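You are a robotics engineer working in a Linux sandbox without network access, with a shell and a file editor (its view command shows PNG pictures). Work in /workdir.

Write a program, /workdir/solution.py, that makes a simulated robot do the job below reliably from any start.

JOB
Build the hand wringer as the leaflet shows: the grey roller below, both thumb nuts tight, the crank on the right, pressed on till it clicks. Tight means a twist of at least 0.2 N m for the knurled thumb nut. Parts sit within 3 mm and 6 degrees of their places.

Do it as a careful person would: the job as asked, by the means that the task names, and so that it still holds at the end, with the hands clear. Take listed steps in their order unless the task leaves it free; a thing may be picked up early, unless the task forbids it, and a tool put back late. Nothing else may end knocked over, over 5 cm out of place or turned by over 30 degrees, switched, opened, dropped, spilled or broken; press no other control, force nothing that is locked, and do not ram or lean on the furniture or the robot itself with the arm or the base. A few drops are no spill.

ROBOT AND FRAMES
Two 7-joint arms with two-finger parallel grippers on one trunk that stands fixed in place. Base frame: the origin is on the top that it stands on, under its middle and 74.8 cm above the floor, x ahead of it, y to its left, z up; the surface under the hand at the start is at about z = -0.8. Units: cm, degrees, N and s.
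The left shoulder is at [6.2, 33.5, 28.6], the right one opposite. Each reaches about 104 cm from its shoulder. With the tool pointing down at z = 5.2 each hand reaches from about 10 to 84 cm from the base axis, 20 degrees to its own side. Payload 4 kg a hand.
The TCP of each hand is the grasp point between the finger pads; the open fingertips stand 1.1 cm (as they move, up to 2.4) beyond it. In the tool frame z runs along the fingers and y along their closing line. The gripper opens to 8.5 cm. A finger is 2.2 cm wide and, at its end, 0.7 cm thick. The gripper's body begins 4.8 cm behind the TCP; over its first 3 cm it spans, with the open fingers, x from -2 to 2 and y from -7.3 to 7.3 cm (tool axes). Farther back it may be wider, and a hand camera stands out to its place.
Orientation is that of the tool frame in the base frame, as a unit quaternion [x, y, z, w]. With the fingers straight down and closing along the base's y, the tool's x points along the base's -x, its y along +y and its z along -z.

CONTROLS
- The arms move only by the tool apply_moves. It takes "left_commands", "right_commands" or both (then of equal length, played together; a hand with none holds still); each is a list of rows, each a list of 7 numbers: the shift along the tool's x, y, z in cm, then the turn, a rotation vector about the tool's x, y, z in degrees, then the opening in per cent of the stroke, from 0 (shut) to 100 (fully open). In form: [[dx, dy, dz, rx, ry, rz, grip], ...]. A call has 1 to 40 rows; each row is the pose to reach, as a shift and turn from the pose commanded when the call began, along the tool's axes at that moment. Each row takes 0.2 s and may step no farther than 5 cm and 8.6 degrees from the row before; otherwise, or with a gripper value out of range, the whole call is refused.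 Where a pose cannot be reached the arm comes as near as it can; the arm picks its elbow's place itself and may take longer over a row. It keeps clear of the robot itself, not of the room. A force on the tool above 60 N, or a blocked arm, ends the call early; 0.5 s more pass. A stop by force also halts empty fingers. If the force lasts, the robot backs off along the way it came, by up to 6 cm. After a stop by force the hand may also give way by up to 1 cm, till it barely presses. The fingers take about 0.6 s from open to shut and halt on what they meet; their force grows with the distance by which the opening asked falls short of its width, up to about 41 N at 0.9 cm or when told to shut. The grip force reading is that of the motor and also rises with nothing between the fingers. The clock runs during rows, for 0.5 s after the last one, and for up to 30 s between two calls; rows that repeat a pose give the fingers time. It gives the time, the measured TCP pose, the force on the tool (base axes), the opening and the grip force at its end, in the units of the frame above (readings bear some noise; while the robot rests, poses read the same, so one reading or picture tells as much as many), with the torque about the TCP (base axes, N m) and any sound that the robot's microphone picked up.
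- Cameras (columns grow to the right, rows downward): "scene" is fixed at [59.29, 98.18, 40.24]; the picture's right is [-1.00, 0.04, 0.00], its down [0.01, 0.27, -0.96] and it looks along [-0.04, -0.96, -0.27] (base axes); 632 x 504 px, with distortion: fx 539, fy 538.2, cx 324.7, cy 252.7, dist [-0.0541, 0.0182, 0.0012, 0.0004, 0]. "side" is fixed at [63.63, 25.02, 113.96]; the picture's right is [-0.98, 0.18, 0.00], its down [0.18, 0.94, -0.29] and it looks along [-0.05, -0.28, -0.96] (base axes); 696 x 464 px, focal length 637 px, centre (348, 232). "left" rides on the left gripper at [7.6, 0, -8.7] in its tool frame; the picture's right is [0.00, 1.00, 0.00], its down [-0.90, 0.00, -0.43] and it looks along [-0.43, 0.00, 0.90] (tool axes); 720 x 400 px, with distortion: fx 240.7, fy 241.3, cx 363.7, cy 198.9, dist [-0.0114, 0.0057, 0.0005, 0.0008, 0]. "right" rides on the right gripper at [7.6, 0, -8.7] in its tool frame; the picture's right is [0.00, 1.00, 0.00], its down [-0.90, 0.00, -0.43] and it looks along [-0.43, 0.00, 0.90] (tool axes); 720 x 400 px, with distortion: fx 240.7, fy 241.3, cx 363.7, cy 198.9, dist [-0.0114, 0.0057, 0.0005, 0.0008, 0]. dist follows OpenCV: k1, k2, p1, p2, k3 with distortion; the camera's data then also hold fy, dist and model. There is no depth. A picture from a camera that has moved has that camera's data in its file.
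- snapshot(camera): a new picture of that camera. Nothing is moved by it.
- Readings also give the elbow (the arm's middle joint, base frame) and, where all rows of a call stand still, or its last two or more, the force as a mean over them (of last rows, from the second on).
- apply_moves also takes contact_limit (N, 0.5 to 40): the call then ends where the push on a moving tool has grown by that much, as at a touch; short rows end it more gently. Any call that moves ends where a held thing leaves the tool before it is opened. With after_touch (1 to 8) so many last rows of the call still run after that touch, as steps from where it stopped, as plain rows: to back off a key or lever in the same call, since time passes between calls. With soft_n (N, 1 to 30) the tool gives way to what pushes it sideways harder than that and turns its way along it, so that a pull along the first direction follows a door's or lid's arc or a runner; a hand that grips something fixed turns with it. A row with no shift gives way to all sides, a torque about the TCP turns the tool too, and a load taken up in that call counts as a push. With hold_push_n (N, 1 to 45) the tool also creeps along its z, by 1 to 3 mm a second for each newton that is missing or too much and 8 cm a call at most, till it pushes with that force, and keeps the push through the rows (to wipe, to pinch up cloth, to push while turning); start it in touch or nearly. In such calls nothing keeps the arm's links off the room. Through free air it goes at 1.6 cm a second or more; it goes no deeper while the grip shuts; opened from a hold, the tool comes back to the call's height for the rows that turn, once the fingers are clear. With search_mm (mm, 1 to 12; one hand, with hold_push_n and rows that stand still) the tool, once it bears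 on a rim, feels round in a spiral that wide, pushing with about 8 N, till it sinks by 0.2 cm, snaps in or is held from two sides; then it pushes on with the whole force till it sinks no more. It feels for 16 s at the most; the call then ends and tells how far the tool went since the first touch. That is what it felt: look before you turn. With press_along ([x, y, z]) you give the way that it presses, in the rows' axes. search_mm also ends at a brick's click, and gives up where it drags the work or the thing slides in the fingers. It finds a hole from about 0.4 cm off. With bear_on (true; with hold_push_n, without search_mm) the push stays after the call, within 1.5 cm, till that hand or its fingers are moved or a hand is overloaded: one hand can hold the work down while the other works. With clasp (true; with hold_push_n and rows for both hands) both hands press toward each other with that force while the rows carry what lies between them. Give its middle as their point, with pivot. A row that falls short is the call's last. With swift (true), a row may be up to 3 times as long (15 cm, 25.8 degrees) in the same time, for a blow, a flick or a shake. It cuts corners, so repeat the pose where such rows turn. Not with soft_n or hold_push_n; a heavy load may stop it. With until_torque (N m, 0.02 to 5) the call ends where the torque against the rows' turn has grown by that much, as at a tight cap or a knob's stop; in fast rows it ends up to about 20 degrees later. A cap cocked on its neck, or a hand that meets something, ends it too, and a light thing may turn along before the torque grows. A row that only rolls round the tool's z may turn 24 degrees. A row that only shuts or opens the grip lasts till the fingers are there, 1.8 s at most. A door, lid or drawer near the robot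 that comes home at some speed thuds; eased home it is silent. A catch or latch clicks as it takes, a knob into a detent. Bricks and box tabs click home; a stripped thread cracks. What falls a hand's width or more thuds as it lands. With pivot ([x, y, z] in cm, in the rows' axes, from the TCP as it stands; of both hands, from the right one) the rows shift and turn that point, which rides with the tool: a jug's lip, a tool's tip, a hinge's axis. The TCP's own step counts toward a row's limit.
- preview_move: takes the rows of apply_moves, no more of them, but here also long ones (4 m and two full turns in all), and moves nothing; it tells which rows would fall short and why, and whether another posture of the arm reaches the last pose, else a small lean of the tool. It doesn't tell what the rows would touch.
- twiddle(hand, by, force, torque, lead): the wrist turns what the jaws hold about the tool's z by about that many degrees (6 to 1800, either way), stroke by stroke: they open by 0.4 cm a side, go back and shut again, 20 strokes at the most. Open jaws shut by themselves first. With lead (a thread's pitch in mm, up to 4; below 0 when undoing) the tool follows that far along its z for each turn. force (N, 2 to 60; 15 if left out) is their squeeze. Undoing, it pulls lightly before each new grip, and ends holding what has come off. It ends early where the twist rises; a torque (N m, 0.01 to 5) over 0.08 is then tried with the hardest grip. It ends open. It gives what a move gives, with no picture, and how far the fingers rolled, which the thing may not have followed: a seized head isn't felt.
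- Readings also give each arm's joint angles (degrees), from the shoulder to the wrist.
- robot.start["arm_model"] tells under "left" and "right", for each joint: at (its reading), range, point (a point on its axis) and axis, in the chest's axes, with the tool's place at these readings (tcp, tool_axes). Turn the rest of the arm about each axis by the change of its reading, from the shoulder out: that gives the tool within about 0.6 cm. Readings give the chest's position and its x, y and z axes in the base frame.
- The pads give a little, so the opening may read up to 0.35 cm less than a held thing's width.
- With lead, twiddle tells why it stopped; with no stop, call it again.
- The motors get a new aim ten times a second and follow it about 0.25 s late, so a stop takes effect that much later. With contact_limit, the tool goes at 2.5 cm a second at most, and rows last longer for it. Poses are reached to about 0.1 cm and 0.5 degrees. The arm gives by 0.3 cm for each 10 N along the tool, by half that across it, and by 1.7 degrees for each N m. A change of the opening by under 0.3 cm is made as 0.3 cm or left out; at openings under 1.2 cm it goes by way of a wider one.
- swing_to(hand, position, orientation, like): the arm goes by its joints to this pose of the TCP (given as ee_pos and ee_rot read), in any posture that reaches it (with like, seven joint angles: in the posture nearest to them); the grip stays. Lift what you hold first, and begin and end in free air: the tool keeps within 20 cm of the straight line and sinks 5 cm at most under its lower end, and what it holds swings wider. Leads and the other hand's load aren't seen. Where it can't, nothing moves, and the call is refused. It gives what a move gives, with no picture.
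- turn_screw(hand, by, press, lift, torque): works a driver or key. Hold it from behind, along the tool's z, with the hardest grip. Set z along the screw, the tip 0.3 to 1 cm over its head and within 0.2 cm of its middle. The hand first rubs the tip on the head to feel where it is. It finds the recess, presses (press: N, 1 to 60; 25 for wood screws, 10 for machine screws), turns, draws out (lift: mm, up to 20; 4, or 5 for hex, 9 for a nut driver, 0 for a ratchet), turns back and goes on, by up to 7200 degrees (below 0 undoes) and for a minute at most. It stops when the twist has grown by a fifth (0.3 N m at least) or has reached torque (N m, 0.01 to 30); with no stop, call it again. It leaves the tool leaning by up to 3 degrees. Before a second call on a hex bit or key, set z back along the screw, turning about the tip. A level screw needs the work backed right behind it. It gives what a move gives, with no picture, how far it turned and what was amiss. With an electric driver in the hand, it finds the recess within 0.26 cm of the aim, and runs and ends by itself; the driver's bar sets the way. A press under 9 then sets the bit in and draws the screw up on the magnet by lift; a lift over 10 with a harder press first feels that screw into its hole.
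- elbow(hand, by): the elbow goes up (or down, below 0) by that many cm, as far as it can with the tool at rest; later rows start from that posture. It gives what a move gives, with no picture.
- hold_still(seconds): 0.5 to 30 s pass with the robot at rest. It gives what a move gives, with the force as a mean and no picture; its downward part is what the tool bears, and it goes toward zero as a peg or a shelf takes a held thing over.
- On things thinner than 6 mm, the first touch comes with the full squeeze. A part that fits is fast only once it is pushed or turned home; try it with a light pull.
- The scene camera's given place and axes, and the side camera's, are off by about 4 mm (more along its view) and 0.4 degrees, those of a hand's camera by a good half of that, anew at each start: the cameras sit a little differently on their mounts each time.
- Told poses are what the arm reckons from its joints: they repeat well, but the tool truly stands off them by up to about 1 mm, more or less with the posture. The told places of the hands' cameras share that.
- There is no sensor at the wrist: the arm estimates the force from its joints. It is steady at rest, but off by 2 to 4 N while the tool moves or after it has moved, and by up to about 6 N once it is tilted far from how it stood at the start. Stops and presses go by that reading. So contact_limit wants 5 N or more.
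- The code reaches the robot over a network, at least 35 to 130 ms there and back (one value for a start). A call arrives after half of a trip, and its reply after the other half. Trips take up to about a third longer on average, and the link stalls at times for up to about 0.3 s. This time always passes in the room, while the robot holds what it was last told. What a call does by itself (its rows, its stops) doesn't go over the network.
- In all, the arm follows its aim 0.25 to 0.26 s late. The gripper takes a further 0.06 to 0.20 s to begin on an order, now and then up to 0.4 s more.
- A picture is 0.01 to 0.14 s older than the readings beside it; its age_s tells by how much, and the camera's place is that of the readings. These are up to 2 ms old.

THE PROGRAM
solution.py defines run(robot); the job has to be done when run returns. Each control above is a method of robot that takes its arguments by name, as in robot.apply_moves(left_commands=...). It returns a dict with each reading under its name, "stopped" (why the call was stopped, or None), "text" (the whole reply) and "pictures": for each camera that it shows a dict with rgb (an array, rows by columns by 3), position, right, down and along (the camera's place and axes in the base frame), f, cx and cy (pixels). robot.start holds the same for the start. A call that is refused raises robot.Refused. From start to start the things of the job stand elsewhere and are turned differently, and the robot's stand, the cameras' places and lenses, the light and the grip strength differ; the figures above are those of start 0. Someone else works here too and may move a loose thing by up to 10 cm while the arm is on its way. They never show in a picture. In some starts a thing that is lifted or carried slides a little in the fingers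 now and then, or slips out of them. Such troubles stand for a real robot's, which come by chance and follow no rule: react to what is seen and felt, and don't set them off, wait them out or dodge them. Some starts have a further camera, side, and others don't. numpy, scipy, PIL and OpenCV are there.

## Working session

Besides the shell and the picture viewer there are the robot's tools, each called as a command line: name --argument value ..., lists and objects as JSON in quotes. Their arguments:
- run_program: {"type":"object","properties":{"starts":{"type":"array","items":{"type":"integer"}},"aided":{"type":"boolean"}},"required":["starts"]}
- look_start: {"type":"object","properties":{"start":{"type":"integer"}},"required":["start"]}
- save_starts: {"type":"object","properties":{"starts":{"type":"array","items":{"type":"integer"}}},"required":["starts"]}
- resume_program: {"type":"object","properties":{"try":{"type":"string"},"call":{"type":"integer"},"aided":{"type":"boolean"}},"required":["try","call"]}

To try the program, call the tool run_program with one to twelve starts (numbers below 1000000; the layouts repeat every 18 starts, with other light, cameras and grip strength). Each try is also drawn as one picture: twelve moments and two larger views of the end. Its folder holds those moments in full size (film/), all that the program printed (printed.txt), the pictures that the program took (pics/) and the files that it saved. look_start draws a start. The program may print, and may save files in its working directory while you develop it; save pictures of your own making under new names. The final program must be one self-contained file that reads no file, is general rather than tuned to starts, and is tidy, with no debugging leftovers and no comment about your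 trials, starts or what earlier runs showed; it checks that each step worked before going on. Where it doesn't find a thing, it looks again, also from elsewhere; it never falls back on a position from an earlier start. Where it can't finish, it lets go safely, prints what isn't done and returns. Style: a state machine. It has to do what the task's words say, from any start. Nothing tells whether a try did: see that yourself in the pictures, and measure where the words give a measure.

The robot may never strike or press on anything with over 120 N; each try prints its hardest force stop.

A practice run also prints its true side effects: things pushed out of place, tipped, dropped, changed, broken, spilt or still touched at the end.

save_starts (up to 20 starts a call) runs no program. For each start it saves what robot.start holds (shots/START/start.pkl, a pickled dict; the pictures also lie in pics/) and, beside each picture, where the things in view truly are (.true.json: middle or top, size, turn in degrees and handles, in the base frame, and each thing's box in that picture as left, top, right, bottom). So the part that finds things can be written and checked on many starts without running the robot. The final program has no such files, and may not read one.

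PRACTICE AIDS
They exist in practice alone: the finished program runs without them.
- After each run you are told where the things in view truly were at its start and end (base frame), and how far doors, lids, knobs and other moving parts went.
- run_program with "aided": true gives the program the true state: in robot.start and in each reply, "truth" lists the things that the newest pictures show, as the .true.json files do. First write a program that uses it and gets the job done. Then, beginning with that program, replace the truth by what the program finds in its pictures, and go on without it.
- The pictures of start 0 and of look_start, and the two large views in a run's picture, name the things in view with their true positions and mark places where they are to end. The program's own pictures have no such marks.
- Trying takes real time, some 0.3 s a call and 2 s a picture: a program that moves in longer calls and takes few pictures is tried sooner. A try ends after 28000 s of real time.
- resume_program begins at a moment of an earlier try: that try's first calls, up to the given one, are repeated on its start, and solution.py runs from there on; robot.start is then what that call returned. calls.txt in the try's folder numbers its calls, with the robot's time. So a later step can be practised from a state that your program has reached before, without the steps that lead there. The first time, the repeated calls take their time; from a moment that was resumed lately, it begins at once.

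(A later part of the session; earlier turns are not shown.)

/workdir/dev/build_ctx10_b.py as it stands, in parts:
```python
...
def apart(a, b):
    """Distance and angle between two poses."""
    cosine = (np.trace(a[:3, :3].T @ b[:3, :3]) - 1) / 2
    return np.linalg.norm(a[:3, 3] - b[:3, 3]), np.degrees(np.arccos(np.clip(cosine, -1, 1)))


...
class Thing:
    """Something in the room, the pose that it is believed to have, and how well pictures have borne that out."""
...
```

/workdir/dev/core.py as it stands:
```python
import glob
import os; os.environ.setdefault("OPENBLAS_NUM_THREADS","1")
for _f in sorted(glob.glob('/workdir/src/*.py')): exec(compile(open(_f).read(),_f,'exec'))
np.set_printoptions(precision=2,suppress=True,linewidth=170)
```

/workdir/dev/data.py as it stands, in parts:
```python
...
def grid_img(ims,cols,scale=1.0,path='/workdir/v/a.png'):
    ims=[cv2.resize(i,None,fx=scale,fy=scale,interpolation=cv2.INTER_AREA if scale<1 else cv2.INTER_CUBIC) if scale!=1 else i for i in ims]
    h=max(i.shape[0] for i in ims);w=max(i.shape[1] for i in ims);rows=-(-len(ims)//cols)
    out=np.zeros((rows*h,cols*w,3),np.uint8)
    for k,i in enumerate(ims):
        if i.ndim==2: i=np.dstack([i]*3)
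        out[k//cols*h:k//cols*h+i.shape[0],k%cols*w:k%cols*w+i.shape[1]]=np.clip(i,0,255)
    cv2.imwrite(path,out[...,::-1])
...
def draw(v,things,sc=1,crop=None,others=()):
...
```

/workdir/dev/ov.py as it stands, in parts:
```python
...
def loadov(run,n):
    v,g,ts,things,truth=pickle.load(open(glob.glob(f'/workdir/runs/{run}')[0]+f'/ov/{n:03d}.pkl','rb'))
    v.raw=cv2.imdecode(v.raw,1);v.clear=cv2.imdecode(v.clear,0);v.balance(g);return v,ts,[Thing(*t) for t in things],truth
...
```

```bash
cd /workdir; cat src/60_builder.py
```

```text
# ---------------------------------------------------------------- the state machine

class Builder:
    """Each state is a method that does one step, checks it and returns the next state."""

    PATIENCE = 16
    TOUCH = 8.0
    STIFFNESS = 20.0

    def __init__(self, robot):
        self.arms = Arms(robot)
        self.scene = Scene([self.arms.kinematics[hand].shoulder for hand in HANDS])
        self.planner = Planner(self.scene, self.arms)
        self.scout = Scout(self.scene, self.arms, self.planner)
        self.first_views = [self.arms.view(camera, robot.start["pictures"][camera]) for camera in (*HANDS, "scene")]
        self.seat = SEATS[0]
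        self.transfer = self.in_hand = self.sought = self.wound_back = None
        self.setbacks = self.attempts = self.surveys = 0
        self.backed = self.clicked = self.tight = False

    def run(self):
        state = self.find_frame
        while state:
            try:
                state = state()
            except TROUBLES as setback:
                print(f"{self.seat.name}: {setback}")
                self.setbacks += 1
                state = self.recover if self.setbacks < self.PATIENCE else self.give_up

    # ---- finding things

    def find_frame(self):
        if self.scene.find_frame(self.first_views):
            return self.first_survey
        self.setbacks += 3
        return self.look_elsewhere if self.setbacks < self.PATIENCE else self.give_up

    def look_elsewhere(self):
        self.first_views = []
        for hand, side in zip(HANDS, (1, -1)):
            x, y, yaw = self.arms.random.uniform((38, 18, -70), (55, 30, 70))
            obstacles = Obstacles(self.scene.fixed, [(np.eye(4), (200, 200, 27))], self.arms.body(other(hand)))
            self.arms.travel(hand, shift(x, side * y, 34) @ turn("z", yaw) @ DOWN, [obstacles], hand_spheres(FULL_OPENING))
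        self.first_views = [self.arms.view(camera) for camera in (*HANDS, "scene")]
        return self.find_frame

    def first_survey(self):
        """Looks over the board, and tunes the cameras' colours and mounts to what is known of it."""
        views = self.scout.survey()
        every = views + self.first_views
        for camera in (*HANDS, "scene"):
            self.arms.gains[camera] = 128 / self.scene.board_colour([view for view in every if view.camera == camera])
        for view in every:
            view.balance(self.arms.gains[view.camera])
        calibrate([self.scene.frame, self.scene.board], [v for v in every if v.camera in HANDS], self.arms.corrections)
        self.scene.find_fixtures(every)
        self.scene.find_parts(views, thorough=False)
        self.surveys += 1
        return self.choose

    def survey(self):
        views = self.scout.survey()
        if not (self.scene.follow_frame(views) or self.scene.find_frame(views)):
            raise Setback("the frame is not to be seen")
        self.scene.loose = []
        self.scene.find_parts(views)
        self.surveys += 1
        if not (any(thing.kind == self.seat.kind for thing in self.scene.loose) or self._found_at_seat()):
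            self.scene.phantoms, self.setbacks = [], self.setbacks + 2
            raise Setback("it is not to be seen")
        return self.choose

    def inspect(self):
        """Looks closely where a part was last believed to be: first at that place, then round it."""
        thing, scene = self.sought, self.scene
        self.scout.shun(thing)
        x, y, z = carry(inverse(scene.frame.pose), thing.middle)
        if abs(x) < 16 and abs(y) < 6 and z > 2.5 and thing.kind == self.seat.kind and self._found_at_seat():
            self.sought = None
            return self.choose
        centre, views = carry(scene.frame.pose, (x, y, 1.5)), []
        for radius in (5, 14):
            views += self.scout.inspect(centre, radius)
            known = list(scene.loose)
            scene.find_parts(views, centre, radius + thing.shape.radius)
            for found in [found for found in scene.loose if found not in known]:
                again = found.kind == thing.kind and np.linalg.norm(found.middle - thing.middle) < 0.4
                if found.score < FOUND and not again:
                    scene.loose.remove(found)
                found.score = max(found.score, SURE)
            if any(found.kind == thing.kind and found not in known for found in scene.loose):
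                break
        else:
            scene.phantoms.append(thing)
        self.sought = None
        return self.choose

    def _found_at_seat(self):
        views = self.scout.inspect(carry(self.scene.frame.pose, (self.seat.position[0], 0, 11)), 5)
        self.scene.follow_frame(views)
        thing = self.scene.find_at_seat(self.seat, views)
        if thing.score < FOUND:
            return False
        thing.score = SURE
        if self._is_home(thing):
            self._done(thing)
        else:
            self.scene.loose.append(thing)
        return True

    def _is_home(self, thing):
        """Whether a part that is seen at its seat needs nothing more; a picture cannot tell that of a nut."""
        if thing.kind == "crank":
            hangs = abs(self._crank_angle(thing.pose)) < min(2 + self.setbacks, 5)
            return self.clicked and hangs and thing.score > LIKELY and self._on_its_way(thing.pose)
        return thing.kind != "nut" and self.scene.is_seated(self.seat, thing)

    def next_step(self):
        if len(self.scene.fitted) == len(SEATS):
            return self.finish
        self.seat, self.setbacks = SEATS[len(self.scene.fitted)], 0
        return self.choose

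    def choose(self):
        """Plans how to go on with the leaflet's present step, once every part has been seen well enough."""
        scene, self.scout.shunned = self.scene, Obstacles()
        if self.seat in scene.fitted:
            return self.check_slot if self.seat.kind == "liner" else self.next_step
        if self.setbacks >= self.PATIENCE:
            return self.give_up
        doubtful = [thing for thing in scene.loose if thing.score < SURE]
        if doubtful:
            return self._lose(doubtful[0])
        parts = [thing for thing in scene.loose if thing.kind == self.seat.kind]
        if not parts or (scene.missing() and self.surveys < 2):
            return self.survey
        parts = [thing for thing in parts if self._on_its_way(thing.pose)] or parts
        self.clicked = self.clicked and self._on_its_way(parts[0].pose)
        if self.clicked:
            self.transfer = self.planner.turning(parts[0], -self._crank_angle(parts[0].pose))
        else:
            self.transfer = self.planner.plan_any(parts, self.seat)
        self.setbacks += 0.5
        return self.drag if np.isinf(self.transfer.cost) else self.approach

    def drag(self):
        """No grasp fits the part where it lies: draws it out into the open under the fingertips."""
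        self._lose(self.transfer.thing)
        hand, first, last = self.planner.dragging(self.transfer.thing)
        self.transfer = self.transfer._replace(hand=hand)
        self.scout.rest(other(hand))
        self.scout.go(hand, shift(z=2) @ first, 0, then=[first, last])
        self.arms.move(hand, shift(z=-0.5) @ first, step=0.15, contact_limit=5)
        pressing = shift(z=-0.25) @ self.arms.tool(hand)
        self.arms.move(hand, pressing, last @ inverse(first) @ pressing, step=0.2, contact_limit=2.5 * self.TOUCH)
        self._shift_hand(hand, 2 * UP)
        raise Setback("it lay where no hand could take it")

    def _lose(self, thing):
        self.scene.loose = [known for known in self.scene.loose if known is not thing]
        self.sought, self.in_hand = thing, None
        return self.inspect

    def _on_its_way(self, place):
        out, aside, askew = self.scene.misfit(self.seat, place)
        return -0.5 < out < entry_distance(self.seat) - 0.1 and aside < 0.4 and askew < 14

    # ---- picking up

    def approach(self):
        """Goes to stand off the part and looks whether, and just where, it still lies."""
        _, hand, thing, grasp, start, goal, _ = self.transfer
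        tool = start @ grasp.tool
        onward = self.scene.frame.pose @ goal @ grasp.tool if self.clicked else shift(z=3) @ tool
        self.scout.rest(other(hand))
        self.scout.go(hand, tool @ shift(z=-Planner.STAND_OFF), self._widest_opening(tool), then=[tool, onward])
        views, others, steps = [self.arms.view(hand)], self.scene.things(thing), np.linspace(-1, 1, 15)
        seen = search(thing.kind, views, others, [start], lattice(steps, steps, (0,)), (0.5, 0.5, 0.05, 2, 2, 10), slack=2)
        if thing.kind == "block":
            seen = best(seen, end_for_end(seen, views, others))
        if seen.score < LIKELY:
            return self._lose(thing)
        distance, angle = apart(seen.pose, start)
        thing.pose = seen.pose
        return self.grip if distance < 0.45 and angle < 8 else self.choose

    def _widest_opening(self, tool):
        around = Obstacles(self.scene.things(self.transfer.thing), self.scene.ground())
        openings = self.transfer.grasp.pinch.width + np.arange(2.0, FINGER_PLAY - 0.1, -0.3)
        gaps = [around.tool_clearance([tool, tool @ shift(z=-2)], hand_spheres(opening), 0.4).min() for opening in openings]
        return openings[np.argmax(gaps)]

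    def grip(self):
        _, hand, thing, grasp, _, _, fitting = self.transfer
        tool = thing.pose @ grasp.tool
        way_in = line(self.arms.tool(hand), [tool @ shift(z=-4.5), tool @ shift(z=-1)])
        self.arms.play(hand, way_in + line(way_in[-1], [tool], 0.25), contact_limit=self.TOUCH)
        x, y, z = (inverse(self.arms.tool(hand)) @ tool)[:3, 3]
        if np.linalg.norm([x, y, z]) < 0.35:
            self.arms.set_fingers(hand, 0)
        self._lose(thing)
        if not self._holding():
            self.planner.failures.append((hand, tool))
            raise Setback("the fingers did not close on it as expected")
        self.in_hand, self.sought, self.attempts = shift(x, 0, z) @ inverse(grasp.tool), None, 0
        if self.clicked:
            return self.turn_down
        if not (fitting and self._on_its_way(thing.pose)):
            return self.lift
        goals = [place @ twin for place in seated_poses(self.seat) for twin in twins(thing.kind)]
        nearest = min(goals, key=lambda goal: apart(self.scene.frame.pose @ goal, thing.pose)[1])
        self.transfer = self.transfer._replace(goal=nearest)
        return self.back_up if thing.kind == "crank" else self.insert

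    def _holding(self):
        hand, pinch = self.transfer.hand, self.transfer.grasp.pinch
        return self.arms.asked[hand] == 0 and abs(self.arms.opening(hand) - pinch.width) < (0.35 if pinch.fitting else 0.6)

    def _held(self):
        """The held part where it is now."""
        if not self._holding():
            raise Setback("it slipped out of the fingers")
        self.transfer.thing.pose = self.arms.tool(self.transfer.hand) @ self.in_hand
        return self.transfer.thing

    def lift(self):
        self._draw_inward()
        self._draw_clear()
        return self.carry_over

    def _draw_inward(self):
        """Brings a part from near the table's front edge in over the board, low down, as far as the way is free."""
        hand, part, board = self.transfer.hand, self._held(), self.scene.board.pose
        inside = BOARD_HALF[1] + carry(inverse(board), part.middle)[1]
        if inside > 5:
            return
        raised = shift(z=2 * BOARD_THICKNESS) @ self.arms.tool(hand)
        tools = [raised, *line(raised, [shift(*((8 - inside) * board[:3, 1])) @ raised], 1.0)]
        spheres = np.vstack([hand_spheres(self.arms.opening(hand)), part.shape.spheres(self.in_hand)])
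        gaps = Obstacles(self.scene.things()).tool_clearance(tools + [shift(z=3) @ tool for tool in tools], spheres)
        tools = tools[:np.cumprod(gaps.reshape(2, -1).min(axis=0) > 1).sum()]
        if tools and self.arms.kinematics[hand].follow(self.arms.joints(hand), [*tools, shift(z=5) @ tools[-1]]) is not None:
            self.arms.play(hand, line(self.arms.tool(hand), [raised, *tools], 1.1))

    def _draw_clear(self):
        """Takes the held part straight out of the frame, or off the board."""
        hand, part = self.transfer.hand, self._held()
        x, y, z = carry(inverse(self.scene.frame.pose) @ part.pose, part.shape.corners).T
        out, aside, _ = self.scene.misfit(self.seat, part.pose)
        if aside < 1 and part.kind == "crank":
            self._shift_hand(hand, max(hover_distance(self.seat) - out, 0) * self._way_out())
        else:
            in_frame = ((np.abs(x) < 11.5) & (np.abs(y) < 3)).any()
            self._shift_hand(hand, max((STUD_TOP + 1.5 if in_frame else 6) - z.min(), 0) * UP)

    def _way_out(self):
        return self.scene.frame.pose[:3, :3] @ way_out(self.seat)

    def _shift_hand(self, hand, offset, **options):
        """Moves straight by the offset, or by as much of it as the arm reaches."""
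        tool = self.arms.tool(hand)
        for share in (1, 0.75, 0.5, 0.25):
            tools = line(tool, [shift(*(min(share, 0.2) * offset)) @ tool, shift(*(share * offset)) @ tool], 2.0)
            if self.arms.kinematics[hand].follow(self.arms.joints(hand), tools) is not None:
                break
        return self.arms.play(hand, tools, **options)

    # ---- carrying

    def _tool_at(self, out):
        """The tool pose that holds the part so far out of its goal."""
        if not self.transfer.fitting:
            return shift(z=out) @ self.transfer.goal @ inverse(self.in_hand)
        return shift(*(out * self._way_out())) @ self.scene.frame.pose @ self.transfer.goal @ inverse(self.in_hand)

    def _measure(self, either_end=False):
        """Fits the held part and the frame in one picture, so that the camera's own errors cancel."""
        hand, kind, (grasp, pinch) = self.transfer.hand, self._held().kind, self.transfer.grasp
        views, others = [self.arms.view(hand)], self.scene.things()
        axes = self.arms.tool(hand) @ shift(z=fingertip(pinch.width) - pinch.overlap)
        near, far = np.linspace(-0.2, 0.2, 9), np.linspace(-1.2, 1.2, 25)
        seen = search(kind, views, others, [self.arms.tool(hand) @ inverse(grasp)],
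                      lattice(near, near / 2, (0,)) @ axes[:3, :3].T, (0.08, 0.05, 0.06, 0.5, 1.5, 0.5), axes, slack=1)
        slid = search(kind, views, others, axes @ lying("y", *range(-24, 25, 4)) @ inverse(axes) @ seen.pose,
                      lattice(far, (0,), far) @ axes[:3, :3].T, (0.3, 0.03, 0.3, 0.5, 5, 0.5), axes)
        change = np.linalg.norm(slid.middle - seen.middle) + apart(slid.pose, seen.pose)[1] / 25
        if slid.score > seen.score + (0.1 if kind == "spring" else 0.04) * (1 + change):
            seen = slid
        if either_end:
            seen = best(seen, end_for_end(seen, views, others))
        self.in_hand = inverse(self.arms.tool(hand)) @ seen.pose
        if self.transfer.fitting and not self.scene.follow_frame(views, [seen]):
            self.scene.find_frame(views + [self.arms.view(camera) for camera in (other(hand), "scene")])
            raise Setback("the frame is not where it stood")

    def _has_slid(self):
        distance, angle = apart(inverse(self.in_hand), self.transfer.grasp.tool)
        return distance > 0.35 or angle > 6

    def carry_over(self):
        hand, fitting = self.transfer.hand, self.transfer.fitting
        self.scout.go(hand, self._tool_at(hover_distance(self.seat) if fitting else 3),
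                      load=self._held().shape.spheres(self.in_hand), then=[self._tool_at(0)])
        self._measure(either_end=self.seat.kind == "block")
        if self._has_slid():
            return self.replan
        if not fitting:
            return self.set_down
        return self.back_up if self.seat.kind == "crank" else self.align

    def replan(self):
        """Plans anew for the part as it now sits in the fingers."""
        self.transfer = self.transfer._replace(grasp=self.transfer.grasp._replace(tool=inverse(self.in_hand)))
        transfer = self.planner.plan(self._held(), self.seat, self.transfer)
        if np.isinf(transfer.cost):
            return self.lay_down
        self.transfer, self.attempts = transfer, 0
        return self.carry_over

    def lay_down(self):
        """Lays the part on the board as well as it can be, held as it is."""
        hand, load = self.transfer.hand, self._held().shape.spheres(self.in_hand)
        tool = self.planner.laying(hand, load)
        self.scout.go(hand, shift(z=2) @ tool, load=load, then=[tool])
        self.transfer.thing.pose = tool @ self.in_hand
        self._free_hand()
        return self._lose(self.transfer.thing)

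    def set_down(self):
        hand = self.transfer.hand
        way_down = line(self.arms.tool(hand), [self._tool_at(2), self._tool_at(0.5)])
        self.arms.play(hand, way_down + line(way_down[-1], [self._tool_at(-0.3)], 0.1), contact_limit=5)
        part = self._held()
        self._let_go(hand)
        steps = np.linspace(-0.6, 0.6, 9)
        seen = search(part.kind, [self.arms.view(hand)], self.scene.things(), [self.transfer.goal], lattice(steps, steps, (0,)))
        if seen.score < FOUND:
            return self._lose(part)
        seen.score = SURE
        self.scene.loose.append(seen)
        return self.choose

    def _let_go(self, hand):
        self.in_hand = None
        self.arms.set_fingers(hand, self.arms.opening(hand) + FINGER_PLAY)
        self._shift_hand(hand, -Planner.STAND_OFF * self.arms.tool(hand)[:3, 2])

    # ---- putting in place

    def align(self):
        hand, entry = self.transfer.hand, entry_distance(self.seat)
        if self.seat.kind == "nut":
            self.arms.call("elbow", hand=hand, by=20)
        if self.arms.move(hand, self._tool_at(hover_distance(self.seat) - 1), self._tool_at(entry + 0.5),
                          contact_limit=self.TOUCH):
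            raise Setback("it touched something over its seat")
        self._measure()
        return self.insert

    def insert(self):
        """Slides the part in, slowly where it enters and where it lands, until it is felt to bear on its seat."""
        hand, kind, entry = self.transfer.hand, self.seat.kind, entry_distance(self.seat)
        outs = np.r_[np.arange(entry + 0.5, entry - 0.6, -0.15), np.arange(entry - 0.7, 0.6, -0.5)]
        outs = np.r_[outs[outs > 0.5], np.arange(0.4, -0.55, -0.1)]
        way_in = line(self.arms.tool(hand), [self._tool_at(out) for out in outs[outs < max(self._out(), 0) + 0.1]])
        self.arms.play(hand, way_in, contact_limit=self.TOUCH)
        if kind == "crank":
            return self.press if self._out() < 0.5 else self.feel
        if kind != "nut" and (self._out() < 0.7 or (self._out() < 2 and self._is_home(self._seen_at_seat()))):
            return self.release
        return self.feel

    def _seen_at_seat(self):
        return self.scene.find_at_seat(self.seat, [self.arms.view(self.transfer.hand)])

    def feel(self):
        """The part bears on something short of its seat: feels round for the way in; else lifts it and looks again."""
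        hand, tool, out, nut = self.transfer.hand, self.arms.tool(self.transfer.hand), self._out(), self.seat.kind == "nut"
        self.arms.play(hand, [tool], hold_push_n=self.TOUCH, search_mm=2 if nut else 4,
                       press_along=(-self._way_out() @ tool[:3, :3]).tolist())
        if nut and self._out() < THREAD_RUN + 0.25:
            return self.ease
        sunk = not nut and self._out() < out - 0.15
        self.attempts += not sunk
        if self.attempts > 2:
            self._give_up_grasp()
            raise Setback(f"it jams {out:.1f} cm short of its seat")
        if sunk or (not nut and "two sides" in self.arms.reading["text"]):
            tool, aimed = self.arms.tool(hand), self._tool_at(self._out())
            self.in_hand = shift(*((aimed - tool)[:3, 3] @ tool[:3, :3])) @ self.in_hand
            return self.insert
        self._shift_hand(hand, (entry_distance(self.seat) + 0.5 - self._out()) * self._way_out())
        self._measure()
        return self.insert

    def _give_up_grasp(self):
        """Has the part put down and taken in another way before it is tried again."""
        grasp = self.transfer.grasp
        self.planner.failures.append((self.transfer.hand, self._tool_at(0)))
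        self.transfer = self.transfer._replace(grasp=grasp._replace(pinch=grasp.pinch._replace(fitting=False)))

    def _out(self):
        return self.scene.misfit(self.seat, self._held().pose)[0]

    def release(self):
        hand, part = self.transfer.hand, self._held()
        self._let_go(hand)
        seen = self._seen_at_seat()
        return self._done(seen) if self._is_home(seen) else self._lose(part)

    def _done(self, thing):
        place = inverse(self.scene.frame.pose) @ thing.pose
        self.scene.fitted[self.seat] = min(seated_poses(self.seat), key=lambda seated: apart(seated, place)[1])
        self.sought = None
        return self.choose

    def check_slot(self):
        """Looks at the broad side of a fitted liner, since no other shows clearly that its slot is open at the top."""
        scene, liner = self.scene, Thing("liner", self.scene.frame.pose @ self.scene.fitted[self.seat])
        views = self.scout.inspect(liner.middle + 3 * UP, 5, along=liner.pose[:3, 0])
        turned = end_for_end(liner, views, [scene.frame])
        if turned.score < liner.score:
            return self.next_step
        del scene.fitted[self.seat]
        turned.score = SURE
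        scene.loose.append(turned)
        raise Setback("it is upside down")

    # ---- the thumb nuts

    def ease(self):
        """Takes the strain off the nut on its stud before it is turned."""
        hand = self.transfer.hand
        for _ in range(3):
            self._shift_hand(hand, (self.arms.force(hand) - 3 * UP) / (2.5 * self.STIFFNESS))
        self._lose(self._held())
        wrist = self.arms.kinematics[hand].signs[6] * self.arms.joints(hand)[6]
        self.wound_back = self.arms.tool(hand) @ turn("z", -np.clip(wrist + STROKE / 2, 0, STROKE - 30))
        self.attempts, self.tight = 0, False
        return self.spin

    def spin(self):
        """Gives the nut a quick stroke about its own axis, pressing lightly so that the thread takes."""
        hand, width = self.transfer.hand, self.transfer.grasp.pinch.width
        tool = self.arms.tool(hand)
        x, y, _ = carry(inverse(tool), self.transfer.thing.middle)
        rolls = np.linspace(0, STROKE - self._rolled(), 9)
        forth = [tool @ shift(x, y, min(roll / 200, 0.2)) @ turn("z", roll) @ shift(-x, -y) for roll in rolls]
        stopped = self.arms.play(hand, [*forth, forth[-1], *[shift(z=0.2) @ forth[-1]] * 2], [width - 0.2] * 11 + [width + 1.2])
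        if stopped:
            raise Setback(f"turning it stopped: {stopped}")
        return self.centre

    def tighten(self):
        """Gives the nut a slow stroke; if the wrist feels more than the twist asked for, nips it up with the hardest grip."""
        self.tight = self._twist(STROKE, 1.25 * TIGHT, 20)
        if self.tight:
            self.tight = self._twist(30, 1.9 * TIGHT, 60) or self._twist(30, 1.25 * TIGHT, 20)
        return self.centre

    def _twist(self, degrees, torque, force):
        """Returns whether the twist reached the torque."""
        hand = self.transfer.hand
        stopped = self.arms.call("twiddle", hand=hand, by=degrees, torque=torque, force=force, lead=10 * THREAD_PITCH)
        self.arms.asked[hand] = self.arms.opening(hand)
        if stopped and "torque asked" not in stopped:
            raise Setback(f"turning it stopped: {stopped}")
        return bool(stopped)

    def centre(self):
        """Rolls the open hand round the nut, looks at it from both sides, and sets the hand true for the next stroke."""
        hand, pinch = self.transfer.hand, self.transfer.grasp.pinch
        views, tool = [self.arms.view(hand)], self.arms.tool(hand)
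        roll = STROKE * (self.tight and self._rolled() < STROKE / 2) - self._rolled()
        self.arms.play(hand, line(tool, tool @ lying("z", roll / 2, roll, roll), swivel=20))
        views.append(self.arms.view(hand))
        self.scene.follow_frame(views)
        nut = self.scene.find_at_seat(self.seat, views)
        out, aside, askew = self.scene.misfit(self.seat, nut.pose)
        self.attempts += 1
        if nut.score < GLIMPSED or aside > 0.3 or askew > 12:
            raise Setback("it is not on its stud")
        if self.tight:
            if not self.scene.is_seated(self.seat, nut):
                raise Setback("it binds before it is down")
            self._shift_hand(hand, 4 * UP)
            return self._done(nut)
        if self.attempts > 2 * THREAD_RUN / THREAD_PITCH * 360 / STROKE:
            raise Setback("it does not get tight")
        self.transfer.thing.pose = nut.pose
        self._shift_hand(hand, nut.middle + (fingertip(pinch.width) - 0.2) * UP - self.arms.tool(hand)[:3, 3])
        return self.spin if out > 0.2 else self.tighten

    def _rolled(self):
        """How far the hand is through its stroke."""
        cosine, sine = (inverse(self.wound_back) @ self.arms.tool(self.transfer.hand))[:2, 0]
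        return (np.degrees(np.arctan2(sine, cosine)) + 90) % 360 - 90

    # ---- the crank

    def back_up(self):
        """Sets the other hand against the far end of the shaft, since the frame stands loose."""
        hand, away = other(self.transfer.hand), -self._way_out()
        cost, tool = self.planner.backstop(hand, self.arms.body(self.transfer.hand))
        if np.isinf(cost):
            self._give_up_grasp()
            raise Setback("no hand can back the frame up")
        self.scout.go(hand, shift(*(Planner.BACK_OFF * away)) @ tool, 0, then=[tool])
        self.backed = True
        self.arms.move(hand, shift(*away) @ tool, tool, step=0.5, contact_limit=self.TOUCH)
        return self.insert if self._on_its_way(self._held().pose) else self.align

    def _back_away(self):
        if self.backed:
            self.backed = False
            self._shift_hand(other(self.transfer.hand), -Planner.BACK_OFF * self._way_out())

    def press(self):
        """Presses ever harder between the two hands until the crank is heard to click, then eases off."""
        self.clicked = any(self._squeeze(push) for push in (8, 14, 19, 24, 28, 32, 36, 40, 43, 45))
        for _ in range(4):
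            if self.arms.force(self.transfer.hand) @ self._way_out() > 6:
                self._squeeze(3)
        self._back_away()
        if not self.clicked:
            raise Setback("it did not click")
        return self.release

    def _squeeze(self, push):
        """Moves both hands along the shaft toward that push; returns whether a click was heard."""
        inward = {self.transfer.hand: -self._way_out(), other(self.transfer.hand): self._way_out()}
        self.arms.nudge_both({hand: way * min((push + self.arms.force(hand) @ way) / self.STIFFNESS, 0.5)
                              for hand, way in inward.items()})
        return any(sound in str(self.arms.reading.get("heard")) for sound in ("snap", "click"))

    def turn_down(self):
        """Turns the crank by its hub toward hanging down, as the leaflet shows it."""
        hand, crank, frame = self.transfer.hand, self._held(), self.scene.frame.pose
        angle = np.degrees(rotation_vector(inverse(crank.pose) @ frame @ self.transfer.goal)[0])
        hub, sways = pose(frame[:3, :3], crank.pose[:3, 3]), np.linspace(0, angle, int(abs(angle) / 4) + 2)
        self.arms.play(hand, hub @ lying("x", *sways, angle) @ inverse(hub) @ self.arms.tool(hand))
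        return self.release

    def _crank_angle(self, place):
        return np.degrees(rotation_vector(inverse(self.scene.frame.pose) @ place)[0])

    # ---- trouble and the end

    def recover(self):
        """Gets the hands clear after a setback; goes on with the part if it is still held, else looks for it."""
        self._back_away()
        if self.in_hand is not None and self._holding():
            self._draw_clear()
            return self.replan
        if self.in_hand is not None:
            self.transfer.thing.pose = self.arms.tool(self.transfer.hand) @ self.in_hand
            self._lose(self.transfer.thing)
        if self.transfer and self.sought is self.transfer.thing:
            self._free_hand()
        return self.inspect if self.sought else self.choose if self.surveys else self.first_survey

    def _free_hand(self):
        """Lowers whatever is between the fingers until it bears on something, and lets go."""
        hand = self.transfer.hand
        if self.arms.asked[hand] == 0 and self.arms.opening(hand) > 0.2:
            self._shift_hand(hand, -self.arms.tool(hand)[2, 3] * UP, contact_limit=5)
        self._let_go(hand)

    def give_up(self):
        """Puts down what is still held."""
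        with contextlib.suppress(*TROUBLES):
            self._back_away()
            if self.in_hand is not None:
                self._draw_clear()
                self.lay_down()
        with contextlib.suppress(*TROUBLES):
            if self.transfer:
                self._free_hand()
        return self.finish

    def finish(self):
        """Takes the hands clear and tells what is not done."""
        for hand in HANDS if self.scene.board else ():
            with contextlib.suppress(*TROUBLES):
                self.scout.rest(hand)
        left = [seat.name for seat in SEATS if seat not in self.scene.fitted]
        print("Not done: " + ", ".join(left) if left else "The wringer is built.")


def run(robot):
    Builder(robot).run()
```

```bash
cd /workdir; cat dev/ov.py; cat dev/st.py; grep -n "" runs/068_start253/log.txt | sed -n 1,80p | cut -c1-220
```

```text
"""ov.py RUN_start n n n ... [-s scale] [-c radius] : overlay of logged fits"""
from data import *
import sys
def loadov(run,n):
    v,g,ts,things,truth=pickle.load(open(glob.glob(f'/workdir/runs/{run}')[0]+f'/ov/{n:03d}.pkl','rb'))
    v.raw=cv2.imdecode(v.raw,1);v.clear=cv2.imdecode(v.clear,0);v.balance(g);return v,ts,[Thing(*t) for t in things],truth
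if __name__=='__main__':
    import argparse
    p=argparse.ArgumentParser();p.add_argument('run');p.add_argument('n',type=int,nargs='+');p.add_argument('-s',type=float,default=2);p.add_argument('-c',type=int,default=110);p.add_argument('-k',type=int,default=3);p.add_argument('-r',action='store_true');a=p.parse_args()
    ims=[]
    for n in a.n:
        v,ts,things,_=loadov(a.run,n);b={}
        for k,P,sc,nm in ts:
            if k not in b or sc>b[k][0]+.03: b[k]=(sc,Thing(k,P))
        T=[x[1] for x in b.values()];im=draw(v,[] if a.r else T,a.s,(T[0].middle,a.c) if a.c else None,T+[t for t in things if t.kind not in b or t.kind!='frame']).copy()
        cv2.putText(im,str(n),(3,16),0,.55,(0,255,255),2);ims.append(im)
    grid_img(ims,min(a.k,len(ims)))
from data import *
def builder(path):
    d=pickle.load(open(glob.glob('/workdir/runs/'+path)[0],'rb'));B=Builder(FakeRobot(d['start']))
    B.arms.reading=d['reading'];B.arms.asked,B.arms.corrections,B.arms.gains=d['arms'];B.scene.__dict__.update(d['scene']);B.__dict__.update(d['b']);N={s.name:s for s in SEATS};B.seat=N[B.seat.name];B.scene.fitted={N[s.name]:p for s,p in B.scene.fitted.items()}
    pass
    return B
import json
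def views_at(run,B,first,last):
    d=glob.glob('/workdir/runs/'+run)[0];calls=[int(l.split()[0]) for l in open(d+'/calls.txt') if 'snapshot' in l]
    fs=sorted((f for f in glob.glob(d+'/pics/*.png') if '/000_' not in f),key=lambda f:int(f.split('/')[-1].split('_')[0]));assert len(fs)==len(calls),(len(fs),len(calls));out=[]
    for n,f in zip(calls,fs):
        if first<=n<=last:
            j=json.load(open(f[:-4]+'.json'));j['rgb']=cv2.imread(f)[...,::-1].copy();h=f.split('_')[-1][:-4]
            st=B.arms.robot.start;p0=st['pictures'][h];cam=lambda p:pose(np.array([p['right'],p['down'],p['along']]).T,p['position'])
            j={**p0,**j};v=View(h,j,B.arms.corrections[h],B.arms.gains[h]);v.mask_gripper(cam(j)@inverse(cam(p0))@rtool(st,h),8.5);v.n=n;out.append(v)
    return out
def offline(run,parts=True):
    """Builder after the first survey of a non-wrapper run (needs shots/START)"""
    s=pickle.load(open(f"/workdir/shots/{run.split('start')[1]}/start.pkl",'rb'));B=Builder(FakeRobot(s));B.find_frame()
    calls=[int(l.split()[0]) for l in open(f'/workdir/runs/{run}/calls.txt') if 'snapshot' in l]
    B.sv=views_at(run,B,0,calls[7]);B.scout.survey=lambda:B.sv
    if not parts: B.scene.find_parts=lambda *a,**k:None
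    B.first_survey();B.scene.__dict__.pop('find_parts',None);return B
1:  [181] choose t=0 cpu=1 
2:== right pressure block: left cost 3.1 fitting True lean 43>15 w2.3
3:  [181] approach t=0 cpu=1 
4:    search block 0.67
5:    fit block 0.68 d[0.03 0.03 0.04][-0.7  0.5  0. ]
6:    fit block 0.69 d[-0.07 -0.1   0.01][ 1.1 -0.6  0.8]
7:  [184] grip t=519 cpu=1 
8:      #185 apply_moves left {'contact_limit': 8.0} F[-1.7, -2.2, -2.7] M[0.0, 0.02, -0.02] o4.36 p[53.29, 21.65, 3.71] 
9:  [186] lift t=523 cpu=1 
10:  [187] carry_over t=525 cpu=1 
11:    search block 0.46
12:    search block 0.51
13:    fit block 0.47 d[ 0.    0.01 -0.08][-1.7  0.   0.3]
14:    fit block 0.69 d[ 0.03  0.04 -0.21][-2.   0.8 -0.3]
15:    fit frame 0.77 d[ 0.03 -0.14  0.03][ 0.1 -0.   0.2]
16:  [189] replan t=530 cpu=2 [14.04  0.32  2.91]
17:  [189] carry_over t=530 cpu=11 
18:    search block 0.72
19:    search block 0.73
20:    fit block 0.72 d[ 0.03 -0.06 -0.02][ 0.4 -0.2  0.2]
21:    fit block 0.54 d[0.02 0.04 0.01][1.1 0.6 0.4]
22:  [191] set_down t=546 cpu=11 
23:      #192 apply_moves left {'contact_limit': 5} F[-0.7, -2.0, -1.4] M[0.08, -0.09, 0.12] o1.4 p[60.04, 22.3, 4.94] stopped in row 3 (left hand): the force on the tool changed by as much as was asked; the commanded po
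24:right pressure block: it slipped out of the fingers
25:  [192] recover t=548 cpu=11 
26:      #193 apply_moves left {'contact_limit': 5} F[-0.8, -3.6, 0.3] M[0.34, -0.19, 0.2] o1.4 p[60.06, 22.33, 4.94] stopped in row 1 (left hand): the force on the tool changed by as much as was asked; the commanded pos
27:  [195] inspect t=551 cpu=11 
28:    identify block 0.66 at[60.7 20.3  2.2] lean122
29:  [199] choose t=557 cpu=14 
30:== right pressure block: left cost 12.9 fitting False lean 17>47 w2.3
31:  [199] approach t=557 cpu=22 
32:    search block 0.73
33:    fit block 0.72 d[ 0.    0.02 -0.04][-0.2 -0.4  0. ]
34:    fit block 0.51 d[-0.08 -0.1   0.07][-1.3  2.2  1.4]
35:  [201] grip t=570 cpu=22 
36:      #202 apply_moves left {'contact_limit': 8.0} F[-0.3, -3.1, 1.0] M[0.59, -0.29, 0.17] o4.36 p[60.83, 19.62, 4.04] 
37:  [203] lift t=575 cpu=22 
38:  [204] carry_over t=577 cpu=22 
39:    search block 0.72
40:    search block 0.81
41:    fit block 0.82 d[-0.  0.  0.][-0.3  0.  -0.1]
42:    fit block 0.45 d[-0.04 -0.02  0.03][0.2 0.4 0.5]
43:  [206] replan t=581 cpu=25 
44:  [206] carry_over t=581 cpu=34 
45:    search block 0.82
46:    search block 0.82
47:    fit block 0.82 d[-0.  0.  0.][ 0.   0.1 -0. ]
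48:    fit block 0.43 d[0.04 0.01 0.03][ 0.4 -0.7 -0.4]
49:  [208] set_down t=595 cpu=35 
50:      #209 apply_moves left {'contact_limit': 5} F[0.6, -3.0, -1.0] M[0.28, -0.13, 0.01] o2.28 p[60.81, 22.32, 3.83] 
51:    search block 0.80
52:  [212] choose t=601 cpu=35 
53:== right pressure block: left cost 4.7 fitting True lean 13>45 w2.3
54:  [212] approach t=601 cpu=35 
55:    search block 0.80
56:    fit block 0.81 d[-0.   -0.01 -0.09][ 0.2 -0.   0. ]
57:    fit block 0.51 d[ 0.03  0.   -0.08][ 0.7 -0.5  0.3]
58:  [214] grip t=608 cpu=35 
59:      #215 apply_moves left {'contact_limit': 8.0} F[-2.5, -2.4, 0.2] M[0.36, -0.43, 0.1] o4.32 p[60.43, 20.49, 4.17] 
60:  [216] lift t=613 cpu=35 
61:  [217] carry_over t=614 cpu=35 
62:    search block 0.74
63:    search block 0.76
64:    fit block 0.76 d[-0.02 -0.09 -0.02][ 0.1  0.  -0.1]
65:    fit block 0.45 d[0.14 0.07 0.04][-0.6 -2.2  1.3]
66:    fit frame 0.68 d[-0.03  0.06  0.01][-0.  0.  0.]
67:  [219] align t=618 cpu=36 [9.11 0.16 0.28]
68:      #220 apply_moves left {'contact_limit': 8.0} F[-0.2, -2.1, -1.3] M[0.25, -0.12, 0.08] o2.28 p[37.54, 13.35, 17.74] 
69:    search block 0.73
70:    search block 0.81
71:    fit frame 0.76 d[-0.    0.01 -0.07][ 0.  -0.1 -0.1]
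72:  [221] insert t=620 cpu=36 [4.63 0.11 8.13]
73:      #222 apply_moves left {'contact_limit': 8.0} F[-0.8, -6.9, -1.0] M[0.28, -0.1, -0.15] o2.28 p[37.72, 13.91, 16.36] stopped in row 12 (left hand): the force on the tool changed by as much as was asked; the comman
74:  [222] feel t=623 cpu=36 [3.5  0.11 0.4 ]
75:      #223 apply_moves left {'hold_push_n': 8.0, 'search_mm': 4, 'press_along': [0.8032289239825711, -0.001171122055500648, 0.5956693077127042]} F[-0.3, -3.9, 1.3] M[0.25, -0.04, 0.13] o2.28 p[37.63, 13.61, 15.26] the
76:  [223] insert t=627 cpu=36 [2.41 0.02 0.33]
77:      #224 apply_moves left {'contact_limit': 8.0} F[-0.8, -2.2, 0.9] M[0.18, -0.16, 0.21] o2.28 p[37.64, 13.61, 15.25] stopped in row 3 (left hand): the force on the tool changed by as much as was asked; the commande
78:  [224] feel t=628 cpu=36 [2.4  0.01 0.33]
79:      #225 apply_moves left {'hold_push_n': 8.0, 'search_mm': 4, 'press_along': [0.8017457602914555, 0.004869821821481705, 0.5976453971127887]} F[0.0, -2.8, 3.0] M[0.39, -0.04, 0.15] o2.28 p[37.66, 13.57, 15.21] the l
80:  [225] insert t=635 cpu=36 [2.35 0.02 0.43]
```

```bash
cd /workdir; cat dev/wrap.py; ls runs/068_start253 runs/068_start253/ov | tr '\n' ' '
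```

```text
"""dev wrapper: logs states, fits, calls; saves overlays and resumable state"""
import sys,os,pickle,time,traceback,json,glob
sys.path.insert(0,'/workdir/dev')
import core
from core import *
from data import draw,NAMES
CFG=json.load(open('/workdir/dev/cfg.json'))
DROPPED=set()
class Proxy:
    def __init__(s,r,n=0): s._r=r;s.start=r.start;s.Refused=r.Refused;s.n=n;s.truth=r.start.get('truth');s.t=0
    def __getattr__(s,name):
        f=getattr(s._r,name)
        def g(**k):
            s.n+=1;r=f(**k);s.truth=r.get('truth') or s.truth;s.t=r.get('time',s.t)
            if name!='snapshot':
                h=k.get('hand') or ('left' if 'left_commands' in k else 'right');t=r['text']
                extra=[l for l in t.split('\n') if not l.startswith(('left_','right_','chest','time','left joints','right joints'))]
                if r['stopped'] or name!='apply_moves' or len(k)>1 or extra or CFG.get('all'):
                    print(f"      #{s.n} {name} {h} {({a:b for a,b in k.items() if 'comm' not in a and a not in('hand','position','orientation','like')})} F{r[h+'_force']} M{r[h+'_torque']} o{r[h+'_opening']} p{r[h+'_ee_pos']}",' | '.join(extra)[:400])
                if name in('twiddle','elbow'): print('      joints',r[h+'_joint angles'],r[h+'_ee_rot'])
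                if name=='swing_to': print('      like',np.round(k['like']),'got',r[h+'_joint angles'])
            return r
        return g
def tr(P,thing):
    n={v:k for k,v in NAMES.items()};n['frame']='wringer frame'
    c=[t for t in (P.truth or []) if t['name']==n.get(thing.kind)]
    if not c: return ''
    t=min(c,key=lambda t:np.linalg.norm(thing.middle-t['centre']))
    return f" err{thing.middle-t['centre']} tilt{lean(thing.pose):.0f}/{t['tilt']} yaw{(np.degrees(np.arctan2(thing.pose[1,0],thing.pose[0,0]))-t['yaw']+45)%90-45:.1f}"
def run(robot):
    out=sys.stdout;sys.stdout=open('log.txt','w',buffering=1)
    try: run2(robot)
    except Exception: traceback.print_exc(file=sys.stdout)
    finally: sys.stdout=out
    print(''.join(l for l in open('log.txt') if l[0] not in ' =')[-1500:])
def run2(robot):
    P=Proxy(robot);depth=[0];os.makedirs('ov',exist_ok=True);pend={}
    def spy(name):
        f=getattr(core,name)
        def g(*a,**k):
            depth[0]+=1
            try: t=f(*a,**k)
            finally: depth[0]-=1
            if depth[0]==0 and t.kind not in('holder','leaflet','board') and (name!='identify' or t.score>.45):
                views=a[1] if name=='search' else a[2];d=''
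                if name=='fit':
                    ax=a[5] if len(a)>5 else shift(*t.middle);D=inverse(ax)@t.pose@inverse(a[1])@ax;d=f' d{D[:3,3]}{np.degrees(rotation_vector(D)).round(1)}'
                print(f'    {name} {t.kind} {t.score:.2f}{d}{tr(P,t)}'+(f' at{t.middle.round(1)} lean{lean(t.pose):.0f}' if name=='identify' else ''))
                if name=='search' and k.get('slack')==1: name2='held'
                else: name2=name
                if len(views)==1: pend.setdefault(P.n,[views[0],[]])[1].append((t.kind,t.pose,t.score,name2))
            return t
        setattr(core,name,g)
    for n in('fit','search','identify'): spy(n)
    if 'arm_model' not in robot.start or robot.start['time']>0:
        d=pickle.load(open(CFG['resume'],'rb'));now=robot.start;P.start=d['start'];B=Builder(P);P.n=d['n']
        B.arms.reading=d['reading'] or now;B.arms.asked,B.arms.corrections,B.arms.gains=d['arms'];B.scene.__dict__.update(d['scene']);B.__dict__.update(d['b']);state=getattr(B,d['state']);N={s.name:s for s in SEATS};B.seat=N[B.seat.name];B.scene.fitted={N[s.name]:p for s,p in B.scene.fitted.items()}
        pass
    else: B=Builder(P);state=B.find_frame
    def flush():
        for n,(v,ts) in pend.items():
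            w=copy.copy(v);w.image=None;w._paints={};w._edges={};w.raw=cv2.imencode('.png',v.raw)[1];w.clear=cv2.imencode('.png',v.clear)[1]
            pickle.dump((w,B.arms.gains[v.camera],ts,[(t.kind,t.pose) for t in B.scene.things()],P.truth),open(f'ov/{n:03d}.pkl','wb'))
        pend.clear()
    if CFG.get('exp'):
        import importlib;importlib.import_module(CFG['exp']).go(B,P);flush();return
    def logged(f):
        def g():
            nm=f.__name__
            if nm=='approach':
                T=B.transfer;print(f'== {B.seat.name}: {T.hand} cost {T.cost:.1f} fitting {T.fitting} lean {180-lean(T.start@T.grasp.tool):.0f}>{180-lean(T.goal@T.grasp.tool):.0f} w{T.grasp.pinch.width}')
            print(f'  [{P.n}] {nm} t={P.t:.0f} cpu={time.process_time():.0f}',np.array(B.scene.misfit(B.seat,B.arms.tool(B.transfer.hand)@B.in_hand)) if B.in_hand is not None and B.transfer.fitting and nm not in('lift','carry_over') else '',flush=True)
            st={k:v for k,v in P.start.items()}
            if nm in('spin','tighten','centre'):
                h=B.transfer.hand;print('      p',B.arms.tool(h)[:3,3],'F',B.arms.force(h),'j7',B.arms.joints(h)[[0,6]],'ecc',carry(inverse(B.arms.tool(h)),B.transfer.thing.middle),'misfit',np.array(B.scene.misfit(B.seat,B.transfer.thing.pose)),[(t['centre'],t['yaw']) for t in P.truth or() if 'frame' in t['name'] or 'nut' in t['name'] and np.linalg.norm(B.transfer.thing.middle-t['centre'])<5])
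            if nm in CFG['save']:
                pickle.dump(dict(start=st,n=P.n,reading={k:v for k,v in B.arms.reading.items() if k!='pictures'},arms=(B.arms.asked,B.arms.corrections,B.arms.gains),scene=B.scene.__dict__,b={k:v for k,v in B.__dict__.items() if k not in('arms','scene','planner','scout','first_views') and not callable(v)},state=nm),open(f'st{P.n:03d}_{nm}.pkl','wb'))
            if nm==CFG.get('at','choose') and len(B.scene.fitted)>=CFG.get('stop',99): return None
            if nm=='choose' and CFG.get('flip') and 'flip' not in DROPPED and all(t.score>=SURE for t in B.scene.loose):
                DROPPED.add('flip')
                for t in [t for t in B.scene.loose if t.kind=='liner' and lean(t.pose)>45][:1]: t.pose=t.pose@shift(z=8.2)@turn('x',180);print('    flipped')
            if nm=='insert' and B.attempts==0 and CFG.get('perturb'):
                a=np.random.uniform(0,7);d=CFG['perturb']*np.roll([np.cos(a),np.sin(a),0],B.seat.kind=='crank');print('    perturb',d);B.in_hand=shift(*(B.scene.frame.pose[:3,:3]@d@B.arms.tool(B.transfer.hand)[:3,:3]))@B.in_hand
            if nm=='carry_over' and B.seat.kind in CFG.get('drop',()) and B.seat.name not in DROPPED and B.transfer.fitting:
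                DROPPED.add(B.seat.name);h=B.transfer.hand;play=B.arms.play
                def cut(hand,tools,*a,**k):
                    B.arms.play=play;n=max(1,int(len(tools)*np.random.uniform(*CFG.get('share',(.1,.9)))));play(hand,tools[:n]);play(hand,[B.arms.tool(h)],B.arms.opening(h)+1.2);play(hand,[B.arms.tool(h)],0);print('    dropped at',carry(inverse(B.scene.frame.pose),B.arms.tool(h)[:3,3]));return 'dropped'
                B.arms.play=cut
            e=core.end_for_end
            if nm=='approach' and CFG.get('blind') and 'grip' not in DROPPED: core.end_for_end=lambda t,*a:t
            if nm=='grip': DROPPED.add('grip')
            try: nxt=f()
            finally: flush();core.end_for_end=e
            return nxt
        g.__name__=f.__name__
        return g
    for nm in [n for n in vars(Builder) if not n.startswith('_') and callable(getattr(B,n)) and n!='run']: setattr(B,nm,logged(getattr(B,nm)))
    B.find_frame=getattr(B,state.__name__)
    try: B.run()
    except Exception: traceback.print_exc(file=sys.stdout)
runs/068_start253: calls.txt film film.png log.txt ov pics printed.txt solution.py st181_choose.pkl st189_replan.pkl st192_recover.pkl st195_inspect.pkl st199_choose.pkl st206_replan.pkl st212_choose.pkl st232_recover.pkl st233_replan.pkl st239_choose.pkl st252_choose.pkl st265_choose.pkl st279_choose.pkl  runs/068_start253/ov: 184.pkl 189.pkl 191.pkl 201.pkl 206.pkl 208.pkl 212.pkl 214.pkl 219.pkl 221.pkl 231.pkl 235.pkl 239.pkl 241.pkl 246.pkl 248.pkl 252.pkl 254.pkl 259.pkl 261.pkl 265.pkl 268.pkl 273.pkl 275.pkl 279.pkl 
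```

```bash
cd /workdir; sed -n 80,125p runs/068_start253/log.txt | cut -c1-200; cd dev; cat > t.py <<'E'
from ov import *
ims=[]
for n in (219,221):
    v,ts,things,_=loadov('068*',n)
    bl=[t for t in ts if t[0]=='block'][:2]
    for k,P,sc,nm in bl:
        T=[Thing(k,P)];im=draw(v,T,3,(T[0].middle,80),T+things).copy();cv2.putText(im,f'{n} {nm} {sc:.2f}',(3,16),0,.55,(0,255,255),2);ims.append(im)
    ims.append(draw(v,[],3,(T[0].middle,80),[]).copy())
    print(n,apart(bl[0][1],bl[1][1]))
grid_img(ims,3)
E
python3 t.py
```

```text
  [225] insert t=635 cpu=36 [2.35 0.02 0.43]
      #226 apply_moves left {'contact_limit': 8.0} F[0.4, -4.6, 2.0] M[0.56, 0.05, 0.03] o2.28 p[37.66, 13.57, 15.19] stopped in row 3 (left hand): the force on the tool changed by as much as was aske
  [226] feel t=636 cpu=36 [2.34 0.01 0.21]
      #227 apply_moves left {'hold_push_n': 8.0, 'search_mm': 4, 'press_along': [0.8014003741446349, -0.0001622934440413461, 0.5981282588054816]} F[0.4, -4.8, 0.3] M[0.45, -0.01, -0.06] o2.28 p[37.65,
  [227] insert t=643 cpu=36 [2.28 0.03 0.68]
      #228 apply_moves left {'contact_limit': 8.0} F[0.2, -4.4, 1.7] M[0.49, -0.02, -0.28] o2.28 p[37.65, 13.61, 15.11] stopped in row 3 (left hand): the force on the tool changed by as much as was as
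  [228] feel t=644 cpu=36 [2.25 0.03 0.4 ]
      #229 apply_moves left {'hold_push_n': 8.0, 'search_mm': 4, 'press_along': [0.7979220786693545, -0.005843450908151026, 0.6027322875485109]} F[-1.2, -3.8, 2.2] M[0.26, -0.07, -0.07] o2.28 p[37.67,
  [229] insert t=648 cpu=36 [1.62 0.03 0.38]
      #230 apply_moves left {'contact_limit': 8.0} F[-0.4, -3.0, 1.0] M[0.3, 0.01, 0.02] o2.28 p[37.65, 13.59, 14.3] stopped in row 4 (left hand): the force on the tool changed by as much as was asked
    search block 0.14
    search block 0.68
  [231] feel t=649 cpu=36 [1.45 0.01 0.26]
      #232 apply_moves left {'hold_push_n': 8.0, 'search_mm': 4, 'press_along': [0.7981098331252824, -0.003329060255528311, 0.6025027897251172]} F[-2.2, -3.4, -0.3] M[0.16, -0.12, 0.1] o2.28 p[37.6, 1
right pressure block: it jams 1.5 cm short of its seat
  [232] recover t=655 cpu=36 [1.42 0.06 1.23]
  [233] replan t=657 cpu=36 [8.54 0.06 1.23]
  [233] carry_over t=657 cpu=45 
    search block 0.77
    search block 0.83
    fit block 0.84 d[-0.02  0.    0.04][0.7 0.1 0.3]
    fit block 0.51 d[-0.02 -0.05  0.08][-0.2  0.1 -0. ]
  [235] set_down t=674 cpu=45 
      #236 apply_moves left {'contact_limit': 5} F[-1.3, -2.1, 0.5] M[0.29, -0.13, 0.12] o2.28 p[39.16, 25.15, 4.24] stopped in row 10 (left hand): the force on the tool changed by as much as was aske
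    search block 0.81
  [239] choose t=680 cpu=46 
== right pressure block: left cost 3.1 fitting True lean 43>15 w2.3
  [239] approach t=680 cpu=46 
    search block 0.75
    fit block 0.77 d[-0.09 -0.03 -0.06][ 0.2 -0.7 -0. ]
    fit block 0.55 d[-0.17 -0.04 -0.09][ 0.3 -1.2  0.4]
  [241] grip t=686 cpu=46 
      #242 apply_moves left {'contact_limit': 8.0} F[-0.1, -3.5, 1.5] M[0.61, -0.16, -0.19] o4.32 p[40.14, 25.45, 3.64] 
  [243] lift t=691 cpu=46 
  [244] carry_over t=692 cpu=46 
    search block 0.70
    search block 0.71
    fit block 0.72 d[ 0.01  0.02 -0.05][ 0.1 -0.   0.1]
    fit block 0.49 d[ 0.01  0.02 -0.05][-0.4  1.2 -0. ]
    fit frame 0.78 d[-0.02 -0.06 -0.01][0.1 0.  0. ]
  [246] align t=697 cpu=46 [8.97 0.1  0.9 ]
      #247 apply_moves left {'contact_limit': 8.0} F[2.0, -3.7, -1.3] M[0.51, 0.25, 0.0] o2.28 p[37.42, 12.47, 18.25] 
    search block 0.66
    search block 0.67
    fit frame 0.72 d[ 0.05 -0.01 -0.03][ 0.1 -0.  -0.1]
  [248] insert t=700 cpu=47 [4.83 0.09 0.83]
219 (np.float64(0.37940790570917154), np.float64(7.957065523460827))
221 (np.float64(0.23478801427413162), np.float64(8.22684776567765))
```

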